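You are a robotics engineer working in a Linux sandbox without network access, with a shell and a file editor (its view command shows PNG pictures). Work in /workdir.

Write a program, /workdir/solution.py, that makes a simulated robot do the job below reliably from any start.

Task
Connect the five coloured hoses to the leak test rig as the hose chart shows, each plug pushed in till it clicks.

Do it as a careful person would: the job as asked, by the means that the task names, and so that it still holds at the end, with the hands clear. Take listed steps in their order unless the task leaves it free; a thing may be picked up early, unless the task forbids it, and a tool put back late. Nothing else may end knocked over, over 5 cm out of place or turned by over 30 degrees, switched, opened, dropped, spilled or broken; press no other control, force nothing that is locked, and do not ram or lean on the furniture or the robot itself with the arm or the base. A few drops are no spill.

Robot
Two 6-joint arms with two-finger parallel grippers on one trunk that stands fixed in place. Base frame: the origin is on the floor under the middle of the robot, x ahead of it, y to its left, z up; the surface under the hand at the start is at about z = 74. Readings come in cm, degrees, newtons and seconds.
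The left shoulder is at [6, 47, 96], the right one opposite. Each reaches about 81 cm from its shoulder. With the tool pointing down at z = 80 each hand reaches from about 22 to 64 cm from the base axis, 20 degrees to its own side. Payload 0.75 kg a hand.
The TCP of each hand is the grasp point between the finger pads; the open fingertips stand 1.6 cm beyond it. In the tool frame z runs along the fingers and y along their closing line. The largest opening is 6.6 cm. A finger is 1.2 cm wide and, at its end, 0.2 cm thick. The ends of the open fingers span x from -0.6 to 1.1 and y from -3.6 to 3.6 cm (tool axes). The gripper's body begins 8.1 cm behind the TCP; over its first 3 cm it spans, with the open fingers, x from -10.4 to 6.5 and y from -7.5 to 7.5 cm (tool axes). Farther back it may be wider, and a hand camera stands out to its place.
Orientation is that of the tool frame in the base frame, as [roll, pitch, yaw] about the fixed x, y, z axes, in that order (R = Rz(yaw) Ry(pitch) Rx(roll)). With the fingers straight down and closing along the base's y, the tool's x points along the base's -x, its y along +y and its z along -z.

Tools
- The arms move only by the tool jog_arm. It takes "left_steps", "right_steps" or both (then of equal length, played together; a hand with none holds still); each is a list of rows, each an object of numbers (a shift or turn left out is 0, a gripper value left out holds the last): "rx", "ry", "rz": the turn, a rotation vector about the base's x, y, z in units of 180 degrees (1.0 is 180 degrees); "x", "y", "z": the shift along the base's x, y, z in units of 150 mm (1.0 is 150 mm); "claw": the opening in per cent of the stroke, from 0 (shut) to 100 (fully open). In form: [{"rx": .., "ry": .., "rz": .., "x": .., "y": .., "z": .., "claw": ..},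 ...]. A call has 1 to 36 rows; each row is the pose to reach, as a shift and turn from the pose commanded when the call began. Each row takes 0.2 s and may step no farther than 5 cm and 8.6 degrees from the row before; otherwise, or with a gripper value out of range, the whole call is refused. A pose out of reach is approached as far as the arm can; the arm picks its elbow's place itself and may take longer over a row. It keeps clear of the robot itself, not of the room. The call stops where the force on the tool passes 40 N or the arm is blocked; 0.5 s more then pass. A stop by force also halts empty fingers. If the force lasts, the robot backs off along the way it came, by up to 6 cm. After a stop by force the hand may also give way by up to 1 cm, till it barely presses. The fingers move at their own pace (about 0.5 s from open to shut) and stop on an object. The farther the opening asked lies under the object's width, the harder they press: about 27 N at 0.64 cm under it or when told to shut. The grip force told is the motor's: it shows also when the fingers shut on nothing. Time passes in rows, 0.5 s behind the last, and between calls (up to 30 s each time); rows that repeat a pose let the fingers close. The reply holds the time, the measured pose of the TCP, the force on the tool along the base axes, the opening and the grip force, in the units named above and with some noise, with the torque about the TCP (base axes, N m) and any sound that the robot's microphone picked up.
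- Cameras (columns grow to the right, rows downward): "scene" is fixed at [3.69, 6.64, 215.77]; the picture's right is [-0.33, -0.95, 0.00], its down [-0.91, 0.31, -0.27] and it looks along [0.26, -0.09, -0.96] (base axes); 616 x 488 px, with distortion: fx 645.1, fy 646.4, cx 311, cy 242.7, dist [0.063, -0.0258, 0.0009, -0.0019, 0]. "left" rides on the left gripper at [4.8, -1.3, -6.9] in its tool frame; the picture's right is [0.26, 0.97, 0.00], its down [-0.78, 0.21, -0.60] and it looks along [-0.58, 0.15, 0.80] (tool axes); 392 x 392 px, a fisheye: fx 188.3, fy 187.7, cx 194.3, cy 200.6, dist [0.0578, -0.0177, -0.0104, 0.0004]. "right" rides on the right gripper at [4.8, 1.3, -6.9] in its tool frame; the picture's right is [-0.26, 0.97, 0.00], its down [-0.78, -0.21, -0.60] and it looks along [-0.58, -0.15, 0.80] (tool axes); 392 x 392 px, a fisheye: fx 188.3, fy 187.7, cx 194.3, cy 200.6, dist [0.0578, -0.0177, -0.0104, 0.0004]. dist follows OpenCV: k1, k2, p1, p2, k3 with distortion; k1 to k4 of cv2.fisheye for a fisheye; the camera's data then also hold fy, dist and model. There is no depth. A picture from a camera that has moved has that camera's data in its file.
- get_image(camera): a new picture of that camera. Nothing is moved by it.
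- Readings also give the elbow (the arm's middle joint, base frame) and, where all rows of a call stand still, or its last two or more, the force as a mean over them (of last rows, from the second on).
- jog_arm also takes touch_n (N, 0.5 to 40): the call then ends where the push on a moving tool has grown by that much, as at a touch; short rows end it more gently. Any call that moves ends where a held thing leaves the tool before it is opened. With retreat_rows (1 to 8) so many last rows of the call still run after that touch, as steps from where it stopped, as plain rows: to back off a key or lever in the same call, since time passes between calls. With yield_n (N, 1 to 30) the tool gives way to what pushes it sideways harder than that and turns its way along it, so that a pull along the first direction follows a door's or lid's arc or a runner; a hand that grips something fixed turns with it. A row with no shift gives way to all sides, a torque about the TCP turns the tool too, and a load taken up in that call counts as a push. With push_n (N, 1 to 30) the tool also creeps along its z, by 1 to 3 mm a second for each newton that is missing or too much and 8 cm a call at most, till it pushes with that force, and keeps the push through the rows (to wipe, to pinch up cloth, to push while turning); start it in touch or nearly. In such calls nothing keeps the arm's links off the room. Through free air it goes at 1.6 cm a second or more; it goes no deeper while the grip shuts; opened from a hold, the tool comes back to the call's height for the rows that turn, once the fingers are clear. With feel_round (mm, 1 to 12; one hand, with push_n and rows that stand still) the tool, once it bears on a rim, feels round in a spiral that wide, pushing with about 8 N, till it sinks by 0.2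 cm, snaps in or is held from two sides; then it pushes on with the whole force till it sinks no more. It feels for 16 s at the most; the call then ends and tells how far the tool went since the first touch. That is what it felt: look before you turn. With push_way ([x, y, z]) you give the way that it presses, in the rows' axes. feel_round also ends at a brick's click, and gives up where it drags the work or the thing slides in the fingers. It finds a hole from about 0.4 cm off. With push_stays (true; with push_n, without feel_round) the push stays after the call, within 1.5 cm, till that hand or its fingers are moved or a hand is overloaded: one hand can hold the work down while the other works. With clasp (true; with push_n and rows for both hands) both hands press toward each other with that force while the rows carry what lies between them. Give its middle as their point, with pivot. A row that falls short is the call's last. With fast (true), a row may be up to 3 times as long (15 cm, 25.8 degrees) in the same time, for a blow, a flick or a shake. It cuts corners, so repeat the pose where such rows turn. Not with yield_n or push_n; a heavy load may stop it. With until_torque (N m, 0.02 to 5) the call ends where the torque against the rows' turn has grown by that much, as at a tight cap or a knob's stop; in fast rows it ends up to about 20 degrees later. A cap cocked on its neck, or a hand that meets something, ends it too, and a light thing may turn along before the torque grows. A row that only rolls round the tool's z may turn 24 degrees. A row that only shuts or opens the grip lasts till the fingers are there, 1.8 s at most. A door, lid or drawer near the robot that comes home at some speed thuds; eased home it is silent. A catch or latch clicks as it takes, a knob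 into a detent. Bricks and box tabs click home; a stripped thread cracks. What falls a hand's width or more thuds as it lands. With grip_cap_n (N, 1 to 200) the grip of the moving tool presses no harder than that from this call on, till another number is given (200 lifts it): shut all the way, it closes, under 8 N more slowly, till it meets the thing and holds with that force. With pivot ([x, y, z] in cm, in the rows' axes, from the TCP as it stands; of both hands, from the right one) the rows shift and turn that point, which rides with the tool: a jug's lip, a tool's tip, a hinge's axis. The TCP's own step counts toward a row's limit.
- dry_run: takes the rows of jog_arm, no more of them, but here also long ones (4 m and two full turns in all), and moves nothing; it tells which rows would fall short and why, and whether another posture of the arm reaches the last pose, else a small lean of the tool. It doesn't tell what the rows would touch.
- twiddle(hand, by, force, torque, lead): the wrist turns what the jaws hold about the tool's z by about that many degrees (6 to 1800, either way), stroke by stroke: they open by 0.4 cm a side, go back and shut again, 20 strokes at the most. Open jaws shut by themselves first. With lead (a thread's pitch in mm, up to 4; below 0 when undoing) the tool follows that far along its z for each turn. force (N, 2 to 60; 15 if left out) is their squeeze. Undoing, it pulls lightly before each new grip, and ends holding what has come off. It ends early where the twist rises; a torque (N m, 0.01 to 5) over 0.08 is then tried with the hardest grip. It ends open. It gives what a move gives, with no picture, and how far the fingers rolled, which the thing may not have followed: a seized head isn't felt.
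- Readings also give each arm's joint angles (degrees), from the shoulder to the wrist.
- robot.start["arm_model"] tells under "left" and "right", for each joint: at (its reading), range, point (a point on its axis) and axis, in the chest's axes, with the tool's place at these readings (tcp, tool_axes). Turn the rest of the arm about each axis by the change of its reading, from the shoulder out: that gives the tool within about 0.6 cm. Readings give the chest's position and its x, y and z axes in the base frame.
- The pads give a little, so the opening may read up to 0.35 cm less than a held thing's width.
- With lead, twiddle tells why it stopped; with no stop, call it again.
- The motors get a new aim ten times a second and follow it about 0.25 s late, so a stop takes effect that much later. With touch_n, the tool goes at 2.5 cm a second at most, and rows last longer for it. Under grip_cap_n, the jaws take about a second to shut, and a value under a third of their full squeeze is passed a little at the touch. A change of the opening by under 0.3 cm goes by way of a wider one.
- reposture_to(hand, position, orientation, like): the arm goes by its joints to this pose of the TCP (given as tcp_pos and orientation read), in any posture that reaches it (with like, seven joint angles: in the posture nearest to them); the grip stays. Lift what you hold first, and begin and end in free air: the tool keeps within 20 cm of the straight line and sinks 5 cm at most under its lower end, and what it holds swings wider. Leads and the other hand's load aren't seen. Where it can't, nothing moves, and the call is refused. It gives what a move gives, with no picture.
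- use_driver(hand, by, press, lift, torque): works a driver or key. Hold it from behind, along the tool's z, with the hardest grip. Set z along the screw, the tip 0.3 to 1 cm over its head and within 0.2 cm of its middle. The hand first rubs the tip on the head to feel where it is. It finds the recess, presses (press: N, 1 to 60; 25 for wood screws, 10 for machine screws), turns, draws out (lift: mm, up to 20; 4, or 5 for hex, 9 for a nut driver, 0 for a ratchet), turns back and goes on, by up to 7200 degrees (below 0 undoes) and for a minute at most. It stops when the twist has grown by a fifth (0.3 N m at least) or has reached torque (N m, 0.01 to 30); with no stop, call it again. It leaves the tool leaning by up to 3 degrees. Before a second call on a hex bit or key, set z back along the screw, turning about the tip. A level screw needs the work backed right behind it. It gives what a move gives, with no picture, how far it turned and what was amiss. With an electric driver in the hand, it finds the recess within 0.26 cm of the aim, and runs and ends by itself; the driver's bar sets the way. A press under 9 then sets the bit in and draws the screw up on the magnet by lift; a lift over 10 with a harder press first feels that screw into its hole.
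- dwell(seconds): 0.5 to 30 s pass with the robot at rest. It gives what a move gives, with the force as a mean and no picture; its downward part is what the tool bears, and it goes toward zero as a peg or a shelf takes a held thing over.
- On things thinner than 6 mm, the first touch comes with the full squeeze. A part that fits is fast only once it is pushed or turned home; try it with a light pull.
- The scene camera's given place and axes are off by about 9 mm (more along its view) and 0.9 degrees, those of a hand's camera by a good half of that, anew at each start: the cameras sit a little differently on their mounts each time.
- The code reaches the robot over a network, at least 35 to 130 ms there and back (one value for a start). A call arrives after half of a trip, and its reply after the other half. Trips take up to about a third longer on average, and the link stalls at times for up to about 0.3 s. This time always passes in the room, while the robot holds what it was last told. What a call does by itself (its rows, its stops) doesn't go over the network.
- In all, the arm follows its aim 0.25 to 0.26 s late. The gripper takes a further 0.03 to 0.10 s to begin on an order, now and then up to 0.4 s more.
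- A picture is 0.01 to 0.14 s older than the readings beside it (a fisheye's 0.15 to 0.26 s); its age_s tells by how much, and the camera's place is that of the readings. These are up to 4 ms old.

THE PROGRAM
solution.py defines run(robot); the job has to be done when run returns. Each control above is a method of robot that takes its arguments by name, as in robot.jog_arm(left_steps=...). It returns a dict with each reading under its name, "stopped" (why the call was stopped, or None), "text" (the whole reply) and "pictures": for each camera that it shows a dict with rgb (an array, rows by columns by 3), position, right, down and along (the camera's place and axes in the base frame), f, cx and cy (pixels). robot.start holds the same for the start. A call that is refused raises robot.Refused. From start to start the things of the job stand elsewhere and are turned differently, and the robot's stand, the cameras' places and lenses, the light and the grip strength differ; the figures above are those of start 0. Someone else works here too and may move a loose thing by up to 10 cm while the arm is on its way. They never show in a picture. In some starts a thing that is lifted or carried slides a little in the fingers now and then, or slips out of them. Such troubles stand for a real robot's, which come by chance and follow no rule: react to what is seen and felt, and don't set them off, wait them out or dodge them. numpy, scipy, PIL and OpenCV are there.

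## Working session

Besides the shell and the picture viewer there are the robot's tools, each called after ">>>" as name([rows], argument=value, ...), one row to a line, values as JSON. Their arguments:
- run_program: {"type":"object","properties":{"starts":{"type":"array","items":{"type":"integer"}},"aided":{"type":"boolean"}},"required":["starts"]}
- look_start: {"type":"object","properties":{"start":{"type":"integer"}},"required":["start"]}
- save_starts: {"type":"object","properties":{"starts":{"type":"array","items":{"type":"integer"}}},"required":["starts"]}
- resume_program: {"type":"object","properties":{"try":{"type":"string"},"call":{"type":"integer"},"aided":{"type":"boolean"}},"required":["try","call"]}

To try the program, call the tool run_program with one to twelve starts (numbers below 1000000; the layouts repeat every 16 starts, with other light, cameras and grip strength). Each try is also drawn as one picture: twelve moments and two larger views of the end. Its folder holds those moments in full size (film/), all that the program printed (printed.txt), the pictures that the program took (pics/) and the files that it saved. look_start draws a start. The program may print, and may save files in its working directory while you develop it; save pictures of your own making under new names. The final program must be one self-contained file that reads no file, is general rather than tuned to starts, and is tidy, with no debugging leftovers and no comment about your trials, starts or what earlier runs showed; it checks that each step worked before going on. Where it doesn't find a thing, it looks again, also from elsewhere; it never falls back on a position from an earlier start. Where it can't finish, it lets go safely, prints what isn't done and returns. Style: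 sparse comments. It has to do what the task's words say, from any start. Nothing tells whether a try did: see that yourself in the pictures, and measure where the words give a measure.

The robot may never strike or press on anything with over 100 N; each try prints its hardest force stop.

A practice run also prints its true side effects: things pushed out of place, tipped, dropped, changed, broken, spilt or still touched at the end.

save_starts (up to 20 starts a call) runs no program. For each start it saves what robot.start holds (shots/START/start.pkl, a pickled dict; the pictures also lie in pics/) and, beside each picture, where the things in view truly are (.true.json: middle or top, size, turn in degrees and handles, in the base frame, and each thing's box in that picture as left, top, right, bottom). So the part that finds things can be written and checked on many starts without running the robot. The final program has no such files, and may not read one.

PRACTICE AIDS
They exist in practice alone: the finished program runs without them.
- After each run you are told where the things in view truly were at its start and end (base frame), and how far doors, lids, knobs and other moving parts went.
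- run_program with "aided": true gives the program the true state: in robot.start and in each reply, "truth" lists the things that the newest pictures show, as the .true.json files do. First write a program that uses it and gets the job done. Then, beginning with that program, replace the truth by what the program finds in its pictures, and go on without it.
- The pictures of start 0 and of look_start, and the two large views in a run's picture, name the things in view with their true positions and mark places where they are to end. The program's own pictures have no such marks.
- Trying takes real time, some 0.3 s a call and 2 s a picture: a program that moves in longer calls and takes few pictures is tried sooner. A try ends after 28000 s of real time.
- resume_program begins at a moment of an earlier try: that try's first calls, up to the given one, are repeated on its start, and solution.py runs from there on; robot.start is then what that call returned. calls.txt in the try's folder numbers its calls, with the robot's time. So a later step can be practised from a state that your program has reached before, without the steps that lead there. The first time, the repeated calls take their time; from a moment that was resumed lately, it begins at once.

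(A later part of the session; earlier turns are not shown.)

```bash
cd /workdir && cat src/6_job.py; cat trace.py; cat build.sh
```

```text
# ---------------------------------------------------------------- job

PUSHES = ((0.4, 0), (0.8, 5), (1, 10), (1.1, 14), (1.2, 18), (1.3, 22), (1.4, 26))
PROBES = 0.15 * np.array([0 * Z, 0 * Z, 0 * Z, Z, Y, -Y, -Z])
TABLE = lattice(np.arange(-30, -1, 0.25), np.arange(-46, 46, 0.25))
TUG_COST, MOST_ROUNDS = 13, 32


class Job:
    def __init__(self, robot):
        self.robot, self.chart, self.views = robot, None, []
        self.filled, self.checked = set(), set()
        self.hands = [Hand(robot, side, self.filled) for side in ("left", "right")]
        self.setbacks, self.fumbles, self.tugs = (dict.fromkeys(COLOURS, 0) for _ in range(3))
        self.colour, self.sighted, self.phantoms = None, {}, []

    def open_ports(self, colour):
        return [port for port, name in enumerate(self.chart) if name == colour and port not in self.filled]

    def litter(self, view, colours, cells=TABLE, skip=False):
        return hose_points(view, view.free & ~np.array(skip), cells, {name: 2 - len(self.open_ports(name)) for name in colours})

    def find_rig(self):
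        views = []
        for hand in self.hands:
            shots = [(self.robot.start["pictures"][hand.side]["rgb"], hand.arm.opening)]
            for x, y, z, tilt in ((32, 20, 104, 55), (30, 16, 110, 45), (38, 24, 100, 55)):
                hand.arm.reposture([x, hand.sign * y, z], tool_axes(tilt))
                shots.append((hand.snap(), hand.arm.opening))
                hand.camera.calibrate(shots)
                view = hand.locate(shots[-1][0])
                if view:
                    views.append(view)
                    break
            else:
                raise Failed("the rig was not found")
        read, seen = np.array([hand.arm.p for hand in self.hands]), np.array([view.p for view in views])
        yaw = np.arcsin(np.cross(unit(seen[0] - seen[1]), unit(read[0] - read[1]))[2])
        facing = turn(yaw * Z * (abs(yaw) > 3 * DEG))
        for hand, view in zip(self.hands, views):
            hand.origin, hand.facing = np.r_[(read - seen @ facing.T).mean(0)[:2], BENCH[2]], facing
            p, R = hand.pose()
            hand.error = hand.usual = np.r_[view.p - p, angle(view.R @ R.T)]

    def read_chart(self):
        for place, hand in itertools.product(((-8, 14, 30, 65), (-5, 10, 27, 75), (-12, 18, 34, 60)), self.hands):
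            self.engage(hand, hand.station(*place)[0])
            hand.move(hand.station(*place))
            self.chart = chart_colours(hand.look())
            if self.chart:
                return
        raise Failed("the chart could not be read")

    def engage(self, hand, *points):
        """Takes the other hand out of the way of work at these points."""
        other = self.hands[hand is self.hands[0]]
        reach = max(other.sign * (point[1] - other.station(0, 0, 0, 0)[0][1]) for point in points)
        other.park(20 if reach < -6 else 38)

    def nearest_hand(self, point):
        hand = max(self.hands, key=lambda hand: hand.reserve(point))
        self.engage(hand, point)
        return hand

    def overview(self):
        for hand in sorted(self.hands, key=lambda hand: hand.pose()[0][2]):
            hand.park()
        self.views = [hand.look() for hand in self.hands]
        found = [(plug.quality - norm((plug.p - view.eye)[:2]) / 80, plug)
                 for view in self.views for plug in find_plugs(view, view.usable)]
        return distinct(plug for _, plug in sorted(found, key=lambda entry: -entry[0]))

    def credible(self, plugs, colour):
        """The likeliest loose plugs of this colour."""
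        def credit(plug):
            return plug.quality - 0.15 * sum(old.colour == colour and norm(old.p - plug.p) < 1.5 for old in self.phantoms)

        own = sorted((plug for plug in plugs if plug.colour == colour and credit(plug) > 0.3), key=credit, reverse=True)
        return distinct(own)[:len(self.open_ports(colour))]

    def choose(self):
        """The hose to work on: one that is begun, else the first in the order that least covers and drags the others."""
        def harm(early, late):
            sockets = SOCKETS[self.open_ports(early), 1]
            own, other = (self.sighted.get(colour, SOCKETS[self.open_ports(colour), 1]) for colour in (early, late))
            cover = 2 * np.clip((np.ptp(sockets) / 2 + 5 - abs(other - sockets.mean())) / 5, 0, 1).mean()
            drag = ((sockets.mean() - own.mean()) / 15) ** 2 * np.exp(-((own.mean() - other.mean()) / 28) ** 4)
            return cover * (1.5 if early == "black" else 1) + drag

        def rank(colour):
            return self.setbacks[colour] // 4, len(self.open_ports(colour)), colour != self.colour

        order = min(itertools.permutations(filter(self.open_ports, COLOURS)),
                    key=lambda order: sum(harm(*two) for two in itertools.combinations(order, 2)))
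        return min(order, key=rank)

    def pair(self, own, ports):
        """Which plug goes next and where: so that the hose is not twisted and the plug moves away from its mate."""
        if len(own) == 1:
            return own[0], min(ports, key=lambda port: abs(SOCKETS[port, 1] - own[0].p[1]))
        leftward = about(Z, np.mean([plug.heading for plug in own]))[:, 1]
        left, right = sorted(own, key=lambda plug: -plug.p @ leftward)
        return (left, ports[0]) if SOCKETS[ports, 1].sum() > left.p[1] + right.p[1] else (right, ports[1])

    def search(self, colour, own):
        """Looks closely for plugs that the overview did not show well: by a mate, in their sockets, all over the table."""
        ports = self.open_ports(colour)
        if own:
            view = self.nearest_hand(own[0].p).peer(own[0].p - 4 * X)
            return self.credible(own + find_plugs(view, view.usable, [colour]), colour)
        for port in ports:
            view = self.check(port)
            own = self.credible(find_plugs(view, view.usable, [colour]), colour)
            if own or port in self.filled:
                return own
        for x, y in sorted(lattice((-9, -24), spread(36, 12)), key=lambda at: abs(at[1] - SOCKETS[ports, 1].mean())):
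            point = np.array([x, y + 4 * (self.setbacks[colour] % 3 - 1), 0])
            view = self.nearest_hand(point).peer(point)
            own = self.credible(find_plugs(view, view.usable, [colour]), colour)
            if own:
                return own
        self.phantoms.clear()
        raise Failed(f"a {colour} plug was not found")

    def examine(self, hand, plug):
        """The plug as seen from above, and that view; its quality is 0 if something hides it."""
        view = hand.peer(plug.p)
        near = [other for other in find_plugs(view, view.usable, [plug.colour], plug.p[:2], (6, 6))
                if norm(other.p - plug.p) < 3]
        if near:
            return min(near, key=lambda other: norm(other.p - plug.p) / 5 - other.quality), view
        self.phantoms.append(plug)
        image = paint_image(view, balanced(view), view.usable, plug.colour, plug.p)
        if (sample(image, view.pixels(plug.p + CORE @ plug.R.T)) < 0.3).mean() > 0.2:
            raise Failed(f"the {plug.colour} plug is not where it seemed to be")
        return Plug(plug.colour, plug.pose, 0), view

    def pick(self, hand, plug, above, grasp):
        colour = plug.colour
        hand.move(*grasp.way_in, opening=0)
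        view = hand.look()
        shots = [(shot, paint_image(shot, balanced(shot), shot.usable, colour, plug.p)) for shot in (above, view)]
        both = fit_plug(shots, colour, plug.pose, [1, 1, 0.6, 15, 8, 10])
        close = fit_plug(shots[1:], colour, both.pose, [0.4, 0.4, 0.05, 15, 1, 2])
        if close.quality < 0.2:
            self.phantoms.append(plug)
            raise Failed(f"the {colour} plug is no longer there")
        shift = close.p - plug.p
        if close.p[2] < LYING + 0.35:
            shift += (close.p - view.eye) * (LYING - close.p[2]) / (close.p - view.eye)[2]
        p, R = hand.take(grasp, shift)
        if not 1.3 < hand.arm.opening < 1.95:
            raise Failed(f"the {colour} plug was not gripped well")
        hand.held = grasp.held
        hand.move((p, R), *grasp.way_out, pace=2)

    def plan_tug(self, hand, plug, view, whim):
        """The cheapest (cost, grasp, length to the plug) on the hose behind the plug."""
        image = paint_image(view, balanced(view), view.usable, plug.colour, plug.p)
        path, _ = follow_hose(view, image, plug, 24)
        pixels = view.pixels(path[:, :3])
        own = cv2.polylines(np.zeros(image.shape, np.uint8), [pixels.astype(np.int32)], False, 1, 13) > 0
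        litter = np.r_[self.litter(view, [plug.colour], skip=own), self.litter(view, others(plug.colour))]
        plans, shown = [(np.inf, None, 0)], sample(image, pixels)
        for k in range(2, 22, 3):
            if shown[k] > 0.3 and (shown[:k] < 0.2).sum() < 3:
                site = Plug(plug.colour, np.r_[path[k, :2], 0.3, 0, 0, path[k, 3]], 0)
                cost, grasp = hand.plan_grasp(site, None, litter[norm((litter - site.p)[:, :2]) < 5], whim)
                plans.append((cost + k / 6 + beyond(site.p[0], -4) ** 2, grasp, NOSE + 0.6 * k))
        return min(plans, key=lambda plan: plan[0])

    def tug(self, hand, plug, view, grasp, length):
        """Drags the plug by its hose to where it lies more freely."""
        radius, bearing = lattice((4, 6, 8), np.arange(90, 271, 15)).T
        pulls = radius[:, None] * about(Z, bearing)[..., 0]
        ends = grasp.pose[0] + grasp.pose[1] @ HOLD + pulls
        spots = plug.p + unit(ends - plug.p) * beyond(norm(ends - plug.p), length)[:, None]
        room = KDTree(np.r_[self.litter(view, others(plug.colour)), SOCKETS][:, :2]).query(spots[:, :2])[0]
        cost = (beyond(2.5, room) ** 2 + beyond(spots[:, 0], -9) + 2 * beyond(4, norm(spots - plug.p)) + radius / 4
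                + 3 * beyond(-26, ends[:, 0]) + hand.effort(grasp.pose[0] + pulls, grasp.pose[1], 1) / 2)
        hand.move(*grasp.way_in, opening=0)
        hand.look()
        p, R = hand.take(grasp, -0.15 * Z)
        if not 0.15 < hand.arm.opening < 1.1:
            raise Failed(f"the {plug.colour} hose was not gripped well")
        hand.move((p, R), (p + pulls[cost.argmin()] + 0.4 * Z, R), pace=1.5)
        hand.let_go()

    def burdened(self, hand, colours):
        """Whether a hose of these colours stays between the fingers while the hand moves."""
        caught, (p, R) = True, hand.pose()
        for step in (0 * Z, 2 * (Z - X + hand.sign * Y), 2 * (2 * Z - X - hand.sign * Y)):
            if step.any():
                hand.move((p + step, R))
            caught = caught & grow(between_fingers(hand.look(), hand.held, colours), 1)
            if caught.sum() < 30:
                return False
        return True

    def draw_out(self, hand, port, mate):
        """Carries the held plug on past its port, so that its distant mate comes free of the hoses it lies in."""
        way = np.sign(SOCKETS[port, 1] - mate.p[1])
        for extra in (12, 8, 4):
            pose = carrying(hand.held, np.array([-19, SOCKETS[port, 1] + way * extra, TRAVEL]), way * 40)
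            if hand.way_effort(hand.pose(), pose) + hand.effort(*pose) < 8:
                return hand.move(pose, pace=2)

    def put_down(self, hand, colour, port, mates, away=0):
        """Lays the held plug on a clear spot from which it is easy to take to its port."""
        here = hand.pose()
        mates = [(mate.p, mate.R) for mate in mates] + [(SEATED[k], np.eye(3)) for k in self.filled if self.chart[k] == colour]
        place, pointing = here[0] + here[1] @ hand.held[0], here[1] @ hand.held[1][:, 0]
        sides = np.argmin([norm(TABLE - view.eye[:2]) for view in self.views], 0)
        litter = [self.litter(view, others(colour), TABLE[sides == k]) for k, view in enumerate(self.views)]
        litter += [np.linspace(p + NOSE * R[:, 0], p - 10 * R[:, 0], 15) for p, R in mates] + [SOCKETS]
        x, y, heading = lattice(np.arange(-25, -8), np.round(place[1]) + spread(24, 1), spread(100, 20)).T
        spots, axes = np.c_[x, y, 0 * x + LYING], about(Z, heading)[..., 0]
        room = KDTree(np.concatenate(litter)[:, :2]).query([(spots + k * axes)[:, :2] for k in (-1.5, 0, 1.2)])[0].min(0)
        moved = norm((spots - place)[:, :2])
        cost = (beyond(3.2, room) ** 2 + moved / 6 + 2 * beyond(away, moved) + abs(heading) / 40 + norm(axes - pointing)
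                + beyond(abs(y), 36) + beyond(x, -12) / 2 + hand.effort(*carrying(hand.held, spots, heading)) / 2)
        for p, _ in mates:
            cost += beyond(norm(spots - p), 22)
        onward = []
        for taker, tilt in itertools.product(self.hands, (20, 30, 38)):
            held = nominal_hold(tilt)
            pose = taker.reading(*carrying(held, spots, heading))
            short = 15 + 3 * beyond(1, taker.arm.reserve(*pose)) + abs(heading) / 10
            onward.append(taker.plan_insertion(held, port)[0] + abs(tilt - 30) / 5 + np.minimum(taker.arm.effort(*pose), short))

        def way(k):
            return [(here[0] + beyond(TRAVEL, place[2]) * Z - beyond(place[0], -7) * X, here[1])] + [
                carrying(hand.held, np.r_[spots[k, :2], z], heading[k]) for z in (TRAVEL, 2, LYING + 0.2)]

        _, best = cheapest(cost + np.min(onward, 0), lambda k: hand.way_effort(*way(k)) / 2)
        if best is None:
            raise Failed(f"there is no place to lay the {colour} plug down")
        *over, down = way(best)
        self.engage(hand, place, spots[best])
        hand.move(*over, pace=2.5)
        hand.move(down, wrench=np.zeros(6))
        hand.let_go()

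    def insert(self, hand, colour, port):
        """Takes the held plug to the port and pushes it in; False if it is still in the hand, clear of the socket."""
        hand.move(*hand.way_to_port(hand.held, port), pace=2.5)
        roll, jams = None, 0
        for probe in PROBES:
            for gap in (1.1, 0.35):
                view = hand.look()
                if hand.arm.opening < 1.25:
                    raise Failed(f"the {colour} plug slipped out")
                held, quality = fit_held(view, colour, hand.held, hand.arm.opening)
                effort, best_roll = hand.plan_insertion(held, port)
                if quality < 1.6 or effort == np.inf or (HOLD - held[0]) @ held[1][:, 0] > 0.6:
                    return False
                hand.held, roll = held, best_roll if roll is None or abs(roll - best_roll) > 5 else roll
                contact, R = carrying(held, SOCKETS[port] - NOSE * X + probe, 0, roll)
                hand.move((contact - gap * X, R), pace=1.5)
            miss = norm((hand.pose()[0] - contact)[1:])
            if miss < 0.3 and self.push(hand, contact, R):
                self.filled.add(port)
                hand.let_go()
                return True
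            jams += miss > 0.7 or (hand.pose()[0] - contact)[0] > 0.6
            hand.move((contact - 1.9 * X, R), pace=1)
            if jams > 1:
                break
        return False

    def push(self, hand, contact, R):
        """Pushes ever harder from near the pose at which the nose meets the socket; True at the click."""
        arm, clicks = hand.arm, hand.arm.clicks
        way = hand.facing @ X
        wrench = np.r_[way, np.cross(arm.R @ hand.held[0], way)]
        for depth, force in PUSHES:
            gone = hand.pose()[0] - contact
            if arm.clicks > clicks or (force > 5 and gone[0] < (0.25 if force < 12 else 0.5)):
                break
            aim = np.r_[np.clip(depth, gone[0], max(gone[0], 0) + 0.5), -np.clip(gone[1:], -0.3, 0.3) * (gone[0] < 0.25)]
            try:
                hand.move((contact + aim, R), wrench=force * wrench)
            except Failed:
                break
        arm.relax()
        return arm.clicks > clicks

    def seat_gap(self, view, port):
        """How far the plug in this port stands out from home; None if the port is empty."""
        colour, start = self.chart[port], np.r_[SEATED[port] - 0.3 * X, 15, 0, 0]
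        image = paint_image(view, balanced(view), view.free, colour, start[:3] + 2 * MIDDLE)
        plug = fit_plug([(view, image)], colour, start, [1.5, 0.3, 0.05, 30, 2, 3])
        return SEATED[port, 0] - plug.p[0] if plug.quality > 0.35 and abs(plug.p[1] - start[1]) < 0.5 else None

    def check(self, port):
        """Looks at the port and presses home a plug that has not clicked or stands out; returns the view."""
        hand = self.nearest_hand(SEATED[port])
        for offset in (0, 3 * (hand.sign * Y - 4 * X))[:1 + (port in self.filled)]:
            view = hand.peer(SEATED[port] + offset)
            gap = self.seat_gap(view, port)
            if port in self.filled and gap is not None and gap < 0.3:
                self.checked.add(port)
                return view
        self.filled.discard(port)
        if gap is not None:
            self.press_home(hand, port, gap)
        return view

    def press_home(self, hand, port, gap):
        held = min((nominal_hold(tilt) for tilt in (30, 35, 25, 20)), key=lambda held: hand.plan_insertion(held, port)[0])
        contact, R = carrying(held, SOCKETS[port] - NOSE * X, 0, hand.plan_insertion(held, port)[1])
        pose = contact + (1.4 - max(gap, 0)) * X, R
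        self.checked.clear()
        hand.move(backed(pose, 8), backed(pose, 3), opening=3)
        hand.look()
        hand.settle(pose, 0.2)
        hand.arm.grip(0)
        hand.held = held
        if not 1.25 < hand.arm.opening < 2:
            hand.let_go()
        elif self.push(hand, contact, R) or gap < 0.12:
            self.filled.add(port)
            hand.let_go()
        else:
            hand.move((contact - 3 * X, R), pace=1)
            self.put_down(hand, self.chart[port], port, [])

    def connect(self, own):
        """Takes one of these plugs of a hose to its port or, if that cannot be done from where it lies, to a better place."""
        colour, whim = own[0].colour, self.setbacks[own[0].colour]
        plug, port = self.pair(own, self.open_ports(colour))
        mates = [mate for mate in own if mate is not plug]

        def plan(hand, litter=np.zeros((0, 3))):
            plans = [(*hand.plan_grasp(plug, goal, litter, whim), goal) for goal in (port, None)]
            return min(((cost + 12 * (goal is None), grasp, goal) for cost, grasp, goal in plans), key=lambda plan: plan[0])

        hand = min(self.hands, key=lambda hand: (min(plan(hand)[0], 25), -hand.reserve(plug.p)))
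        self.engage(hand, plug.p, SOCKETS[port])
        plug, view = self.examine(hand, plug)
        cells = TABLE[norm(TABLE - (plug.p - plug.R[:, 0])[:2]) < 4.5]
        shadow = plug_shadow(view, [(plug.p, plug.R)])
        near = {name: self.litter(view, [name], cells, shadow & (name in (colour, "black"))) for name in COLOURS}
        near[colour] = near[colour][abs((near[colour] - plug.p) @ plug.R[:, 1]) > 0.8]
        cost, grasp, goal = plan(hand, np.concatenate(list(near.values())))
        cost += 6 * beyond(plug.p[0], -4) + 5 * self.fumbles[colour] + 30 * (plug.quality == 0)
        self.checked.clear()
        tug_cost, *tug = self.plan_tug(hand, plug, view, whim) if cost > TUG_COST else [np.inf]
        if tug_cost + TUG_COST + 3 * self.tugs[colour] < cost:
            self.tugs[colour] += 1
            return self.tug(hand, plug, view, *tug)
        if grasp is None:
            raise Failed(f"no hand can take the {colour} plug where it lies")
        self.fumbles[colour] += 1
        self.pick(hand, plug, view, grasp)
        suspects = [name for name in others(colour) if len(near[name]) > 10]
        if suspects and self.burdened(hand, suspects):
            return self.put_down(hand, colour, port, mates, 4)
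        self.fumbles[colour] = self.tugs[colour] = 0
        if goal is not None and mates and abs(SOCKETS[port, 1] - mates[0].p[1]) > 26:
            self.draw_out(hand, port, mates[0])
        if goal is None or not self.insert(hand, colour, port):
            self.put_down(hand, colour, port, mates)

    def recover(self):
        """Lays down whatever a hand still holds and lifts the hands clear."""
        for hand in self.hands:
            p, R = hand.pose()
            if hand.held and hand.arm.opening > 0.3:
                back = p - beyond(p[0], -11) * X
                held, hand.held = hand.held, None
                hand.move((back, R), pace=1.5)
                hand.move((np.r_[back[:2], 2.5], R), pace=1.5, wrench=np.zeros(6))
            if p[2] < 11:
                hand.let_go()

    def step(self):
        self.recover()
        if len(self.filled) == len(PORTS):
            for port in sorted(self.filled - self.checked):
                self.check(port)
            return
        plugs, count = self.overview(), len(self.filled)
        for colour in COLOURS:
            sure = [plug.p[1] for plug in self.credible(plugs, colour) if plug.quality > 0.5]
            if sure:
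                self.sighted[colour] = np.array(sure)
        colour = self.colour = self.choose()
        try:
            own = self.credible(plugs, colour)
            if not own or (len(self.open_ports(colour)) == 2 and sum(plug.quality > 0.5 for plug in own) < 2):
                own = self.search(colour, own)
            if own:
                self.connect(own)
        finally:
            self.setbacks[colour] = 0 if len(self.filled) > count else self.setbacks[colour] + 1

    def work(self):
        self.find_rig()
        self.read_chart()
        for _ in range(MOST_ROUNDS):
            try:
                self.step()
            except (Failed, self.robot.Refused) as trouble:
                print(trouble)
            if len(self.checked) == len(PORTS):
                break
        self.recover()
        for hand in self.hands:
            hand.park()


def run(robot):
    job = Job(robot)
    try:
        job.work()
    except (Failed, robot.Refused) as trouble:
        print(trouble)
    missing = [PORTS[port][0] for port in range(len(PORTS)) if port not in job.filled]
    print("Not connected: " + ", ".join(missing) if missing else "All five hoses are connected.")


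def _trace():
    import functools
    np.set_printoptions(precision=2,suppress=True,linewidth=200)
    f=open('trace.txt','w'); st={'n':0,'d':0}
    globals()['_say']=lambda *a:print('%4d'%_Rec.n,' '*st['d'],*a,file=f,flush=True)
    def sh(a):
        if isinstance(a,Plug): return '%s%s h%.0f p%.0f r%.0f q%.2f'%(a.colour,a.p,a.heading,a.pitch,a.roll,a.quality)
        if isinstance(a,Grasp): return 'G%s'%a.args
        if isinstance(a,Hand): return a.side
        if isinstance(a,View): return 'V%.2f'%getattr(a,'match',-1)
        if isinstance(a,(list,tuple)): return '('+', '.join(filter(None,map(sh,a)))+')'
        if isinstance(a,np.ndarray): return str(a) if a.size<7 else ''
        if isinstance(a,(float,np.floating)): return '%.2f'%a
        return str(a) if isinstance(a,(int,str,bool,type(None),np.integer,np.bool_,set)) else ''
    def wrap(o,n,pre=True):
        g=o[n] if isinstance(o,dict) else getattr(o,n)
        def w(*a,**k):
            if pre: _say('>',n,sh(a))
            st['d']+=1
            try: r=g(*a,**k)
            except Exception as e: st['d']-=1; _say('!',n,repr(e)); raise
            st['d']-=1
            if n=='look':
                import pickle; h=a[0]; _say('look',h.side,'%.2f'%r.match,r.placed,'p',r.p,'e',h.error[:3],h.error[3:]/DEG,'op',h.arm.opening)
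                pickle.dump((_Rec.n,h.side,r.p,r.R,r.match,h.origin,h.camera.place,a[1:]),open('views.pkl','ab'))
            elif r is not None or not pre: _say('<',n,sh(r))
            return r
        o.__setitem__(n,w) if isinstance(o,dict) else setattr(o,n,w)
    for n in ('connect','pick','insert','push','put_down','search','check','press_home','tug','draw_out'):
        if hasattr(Job,n): wrap(Job,n)
    for n in ('overview','choose','examine','burdened','seat_gap','plan_tug'): wrap(Job,n,False)
    wrap(Hand,'look',False); wrap(Hand,'let_go')
    gi=Grasp.__init__
    def g2(s,*a): gi(s,*a); e=Rotation.from_matrix(a[0][1]).as_euler('ZXY',degrees=True); s.args=np.array([*a[2:4],e[0],e[1],*a[4:],s.dodge@a[0][1][:,1]],float).round(1).tolist()
    Grasp.__init__=g2
    for n in ('find_hole','fit_held','chart_colours','seat_gap'):
        if n in globals(): wrap(globals(),n,False)
class _Rec:
    n=0
    def __init__(s,r):
        s._r=r; s.Refused=r.Refused; s.start=r.start; s._f=open('log.pkl','wb'); s._w('start',{},r.start)
    def _w(s,*a):
        import pickle; pickle.dump(a,s._f); s._f.flush()
    def __getattr__(s,n):
        f=getattr(s._r,n)
        def g(**kw):
            r=f(**kw); _Rec.n+=1; s._w(n,kw,dict(r))
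            if r.get('stopped') or r.get('heard'): _say('*',r.get('stopped'),r.get('heard'))
            return r
        return g
_run=run
def run(robot):
    import time; t=time.time(); _trace()
    try: _run(_Rec(robot))
    finally: print('real',round(time.time()-t),'cpu',round(time.process_time()))
#!/bin/bash
cd /workdir
cat src/*.py > sol.py
cp sol.py solution.py
for f in "$@"; do cat $f >> solution.py; done
```

```bash
cd /workdir && ./build.sh trace.py && python -c "import solution" && ls; cat acts.py pushes.py sheet.py moves.py dev.py
```

```text
B.pkl
C.pkl
D.pkl
E.pkl
H.pkl
R.pkl
R2.pkl
S.pkl
T.pkl
Vs.pkl
acts.py
ba.py
ba2.py
build.sh
cal0.pkl
cal1.pkl
cal2.pkl
calib.py
calls.py
det.py
det2.py
det3.py
dev.py
e1.py
e2.py
e3.py
e4.py
e5.py
e6.py
e7.py
ed.py
exp1.py
explore_base.py
fing.pkl
fing.py
fing2.py
fr.pkl
front.npy
geo.py
jl.py
kin.py
lay.py
mock.py
moves.py
offs.pkl
picks.py
pics
plot.py
pushes.py
rec.py
rig_new.py
rig_t.txt
runs
sheet.py
shots
sol.py
solution.py
src
src_v1
src_v2
start0
survey.py
t1.py
t10.py
t11.py
t12.py
t13.py
t14.py
t15.py
t16.py
t17.py
t18.py
t2.py
t20.py
t21.py
t22.py
t23.py
t24.py
t25.py
t26.py
t27.py
t28.py
t29.py
t3.py
t30.py
t31.py
t32.py
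t33.py
t34.py
t35.py
t36.py
t4.py
t5.py
t6.py
t7.py
t8.py
t9.py
trace.py
tune.log
tune.py
unseat.py
v
# acts.py RUN st[:a-b].. : one line per action
from dev import *
import re
run=int(sys.argv[1])
for a in sys.argv[2:]:
    st,_,rg=a.partition(':'); lo,hi=map(int,(rg or '0-99999').split('-')); print('start',st,end='')
    for l in trace(run,st):
        m=re.match(r'\s*(\d+)\s+(.*)',l)
        if not m or not lo<=int(m[1])<=hi: continue
        n,t=m[1],m[2]; o=None
        if t.startswith('< choose'): o='\n%s %s'%(n,t.split()[-1][:3])
        elif t.startswith('< examine'): k=re.search(r'\[(.*?)\] h(\S+)',t); o='(%.0f,%.0f,h%s)'%(*map(float,k[1].split()[:2]),k[2])
        elif t.startswith('> pick'): g=eval(t[t.index('G[')+1:].split(']')[0]+']'); o='%s[t%d h%d r%d a%.1f]'%('L' if 'left' in t else 'R',g[1],g[2],g[3],g[4])
        elif t.startswith('< burdened True'): o='BURD'
        elif t.startswith('> put_down'): o='put@'+n
        elif t.startswith('> insert'): o='ins%s@%s'%(t[-2],n)
        elif t.startswith('< push'): o='OK' if 'True' in t else 'x'
        elif t.startswith('> search'): o='search'
        elif t.startswith('> draw_out'): o='draw'
        elif t.startswith('> tug'): o='tug@'+n
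        elif t.startswith('> press_home'): o='home'+t[13:]
        elif t.startswith('< seat_gap'): o='g'+t.split()[-1].replace('0.','.').replace('None','-')
        elif t.startswith('* stopped'): o=('SLIP@' if 'held' in t else 'STOP@')+n
        elif t.startswith('! connect') and 'stopped' not in t: o='!'+t[-18:-2]
        if o: print(o,end=' ')
    print()
from dev import *
import re
run=int(sys.argv[1]); A=[]; verb=sys.argv[2]=='v'
for st in sys.argv[2+verb:]:
    L,V=views(run,st); org=origin(run,st); rows=[]; seat=[]
    for l in trace(run,st):
        m=re.match(r'\s*(\d+)\s+(.*)',l)
        if not m: continue
        n,t=int(m[1]),m[2]
        if t.startswith('> insert'): port=int(t[-2]); col=t.split(',')[1].strip(); k=0
        if t.startswith('> press_home'): port=None
        if t.startswith('< fit_held'): fh=t[11:]
        if t.startswith('> push'): n0=n; contact=np.array(re.search(r'\[(.*?)\]',t)[1].split(),float)
        if t.startswith('< push') and port is not None:
            v=V[max(x for x in V if x<n0)]; h=v.h; ok='True' in t; tr=lambda i:min(plugs_of(L[i][2],org),key=lambda q:norm(q[1]-SEATED[port]))
            a=tr(n0); e=tr(n-1); p0=pose(v.last,h)[0]; est=v.p+pose(L[n0][2],h)[0]-p0-contact
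            if ok: seat.append(tr(n+2)[1]-SEATED[port])
            rows.append((n0,h[0],port,k,ok,a[1]-SOCKETS[port]+NOSE*X,a[2],a[3],est,e[1]-SOCKETS[port]+NOSE*X,n-1-n0,v.match,fh[-5:-1],v.op)); k+=1
    b=np.median(seat,0); print('start',st,'bias',b,'first try %d/%d'%(sum(r[4] for r in rows if r[3]==0),sum(r[3]==0 for r in rows)))
    for r in rows:
        A.append(np.r_[r[4],r[5]-b,r[6],r[7],r[8],r[10]])
        if verb and not r[4] and r[3]<3: print(' ',*r[:4],(r[5]-b).round(1),'h%d p%d'%r[6:8],'est',r[8].round(1),'end',(r[9]-b).round(1),r[10],'m%.2f'%r[11],*r[12:])
A=np.array(A)
for ok in(1,0): B=A[A[:,0]==ok,1:]; print(ok,len(B),np.median(B,0),1.48*np.median(abs(B-np.median(B,0)),0))
# sheet.py run st:n,n st:n ...
from dev import *
run=int(sys.argv[1]); ims=[]
for a in sys.argv[2:]:
    st,ns=a.split(':'); L=log(run,st)
    for n in map(int,ns.split(',')):
        while L[n][0]!='get_image': n-=1
        ims.append(tag(flip(gam(list(L[n][2]['pictures'].values())[0]['rgb'],.85)),f'{st}:{n}'))
save('a',grid(ims,min(4,len(ims))) if len(ims)>2 else up(grid(ims,len(ims)),1.7))
# moves.py RUN st.. : true plug poses at each overview (changes only)
from dev import *
run=int(sys.argv[1])
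for st in sys.argv[2:]:
    L,V=views(run,st); last=[]; print('start',st,next(iter(V.values())).org)
    for n,v in V.items():
        if v.op<6 or v.p[2]<18 or v.R[0,2]>.6: continue
        o=[]
        for c,p,h,t in v.truth:
            if not any(c==a and norm(p-b)<.8 and abs(h-d)<8 for a,b,d in last): last.append((c,p,h)); o.append('%s(%.0f,%.0f%s,h%.0f)'%(c[:3],p[0],p[1],',z%.0f'%p[2] if p[2]>1.2 else '',h))
        if o: print(' ',n,*o)
from sol import *
import geo, pickle, time, types, glob, sys
from geo import save, grid, up, log
np.set_printoptions(precision=2,suppress=True,linewidth=190)
def pose(r,h): return np.array(r[h+'_tcp_pos']),Rotation.from_euler('xyz',r[h+'_orientation'],degrees=True).as_matrix()
def fake(r,h): p,R=pose(r,h); return types.SimpleNamespace(p=p,R=R)
def shots(L,h):
    o=[]; last=L[0][2]
    for i,(n,kw,r) in enumerate(L):
        if n!='get_image': last=r
        if h in (r.get('pictures') or {}): o.append(types.SimpleNamespace(i=i,rgb=r['pictures'][h]['rgb'],op=last[h+'_opening'],p=pose(last,h)[0],R=pose(last,h)[1],truth=r.get('truth'),last=last))
    return o
def camera(L,h):
    c=Camera(L[0][2]['pictures'][h],fake(L[0][2],h)); c.calibrate([(s.rgb,s.op) for s in shots(L,h)[:2]]); return c
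def outline(rgb,m,col=(255,0,255)):
    o=np.array(rgb,'u1'); o[grow(m,1)&~m]=col; return o
flip=lambda im:np.ascontiguousarray(im[::-1,::-1])
gam=lambda im,g=.7:(255*(np.clip(im,0,255)/255)**g).astype('u1')
def views(run,st):
    L=log(run,st); f=open(glob.glob(f'/workdir/runs/{run:03d}_start{st}/views.pkl')[0],'rb'); o={}; C={}
    while True:
        try: n,h,p,R,m,org,place,args=pickle.load(f)
        except EOFError: return L,o
        if h not in C: C[h]=Camera(L[0][2]['pictures'][h],fake(L[0][2],h)); C[h].place=place
        v=View(C[h],L[n][2]['pictures'][h]['rgb'],L[n-1][2][h+'_opening'],p,R); v.h=h; v.n=n; v.match=m; v.args=args; v.op=L[n-1][2][h+'_opening']; v.last=L[n-1][2]; v.key=(run,st,n)
        v.org=np.array([min((52,57),key=lambda x:abs(x-org[0])) if min(abs(org[0]-52),abs(org[0]-57))<1 else round(org[0]),5*round(org[1]/5),74.]); v.org0=org
        v.truth=[(t['name'].split()[0],t['centre']-v.org,(t['yaw']+270)%360-180,t['tilt']-90) for t in L[n][2].get('truth') or [] if 'plug' in t['name']]; o[n]=v
def trace(run,st): return open(glob.glob(f'/workdir/runs/{run:03d}_start{st}/trace.txt')[0]).read().split('\n')
def tag(im,s): im=np.ascontiguousarray(im); cv2.putText(im,str(s),(2,14),0,.5,(255,255,0),1); return im
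def origin(run,st):
    f=open(glob.glob(f'/workdir/runs/{run:03d}_start{st}/views.pkl')[0],'rb'); org=pickle.load(f)[5]
    return np.array([min((52,57),key=lambda x:abs(x-org[0])) if min(abs(org[0]-52),abs(org[0]-57))<1 else round(org[0]),5*round(org[1]/5),74.])
def plugs_of(r,org): return [(t['name'].split()[0],t['centre']-org,(t['yaw']+270)%360-180,t['tilt']-90) for t in r.get('truth') or [] if 'plug' in t['name']]
def topview(vs,x0=-36,x1=0,y0=-46,y1=46,s=8,z=.5):
    xs,ys=np.arange(x1,x0,-1/s),np.arange(y1,y0,-1/s); P=lattice(xs,ys,[z]).reshape(len(xs),len(ys),3); best=np.full(P.shape[:2],1e9); o=np.zeros(P.shape,'f4')
    for v in vs:
        px=v.pixels(P).astype('f4'); d=norm(P-v.eye)+100*(sample(v.free,px)<.5); m=d<best; best[m]=d[m]; o[m]=cv2.remap(v.rgb,px,None,cv2.INTER_CUBIC)[m]
    return np.clip(o,0,255).astype('u1')
```

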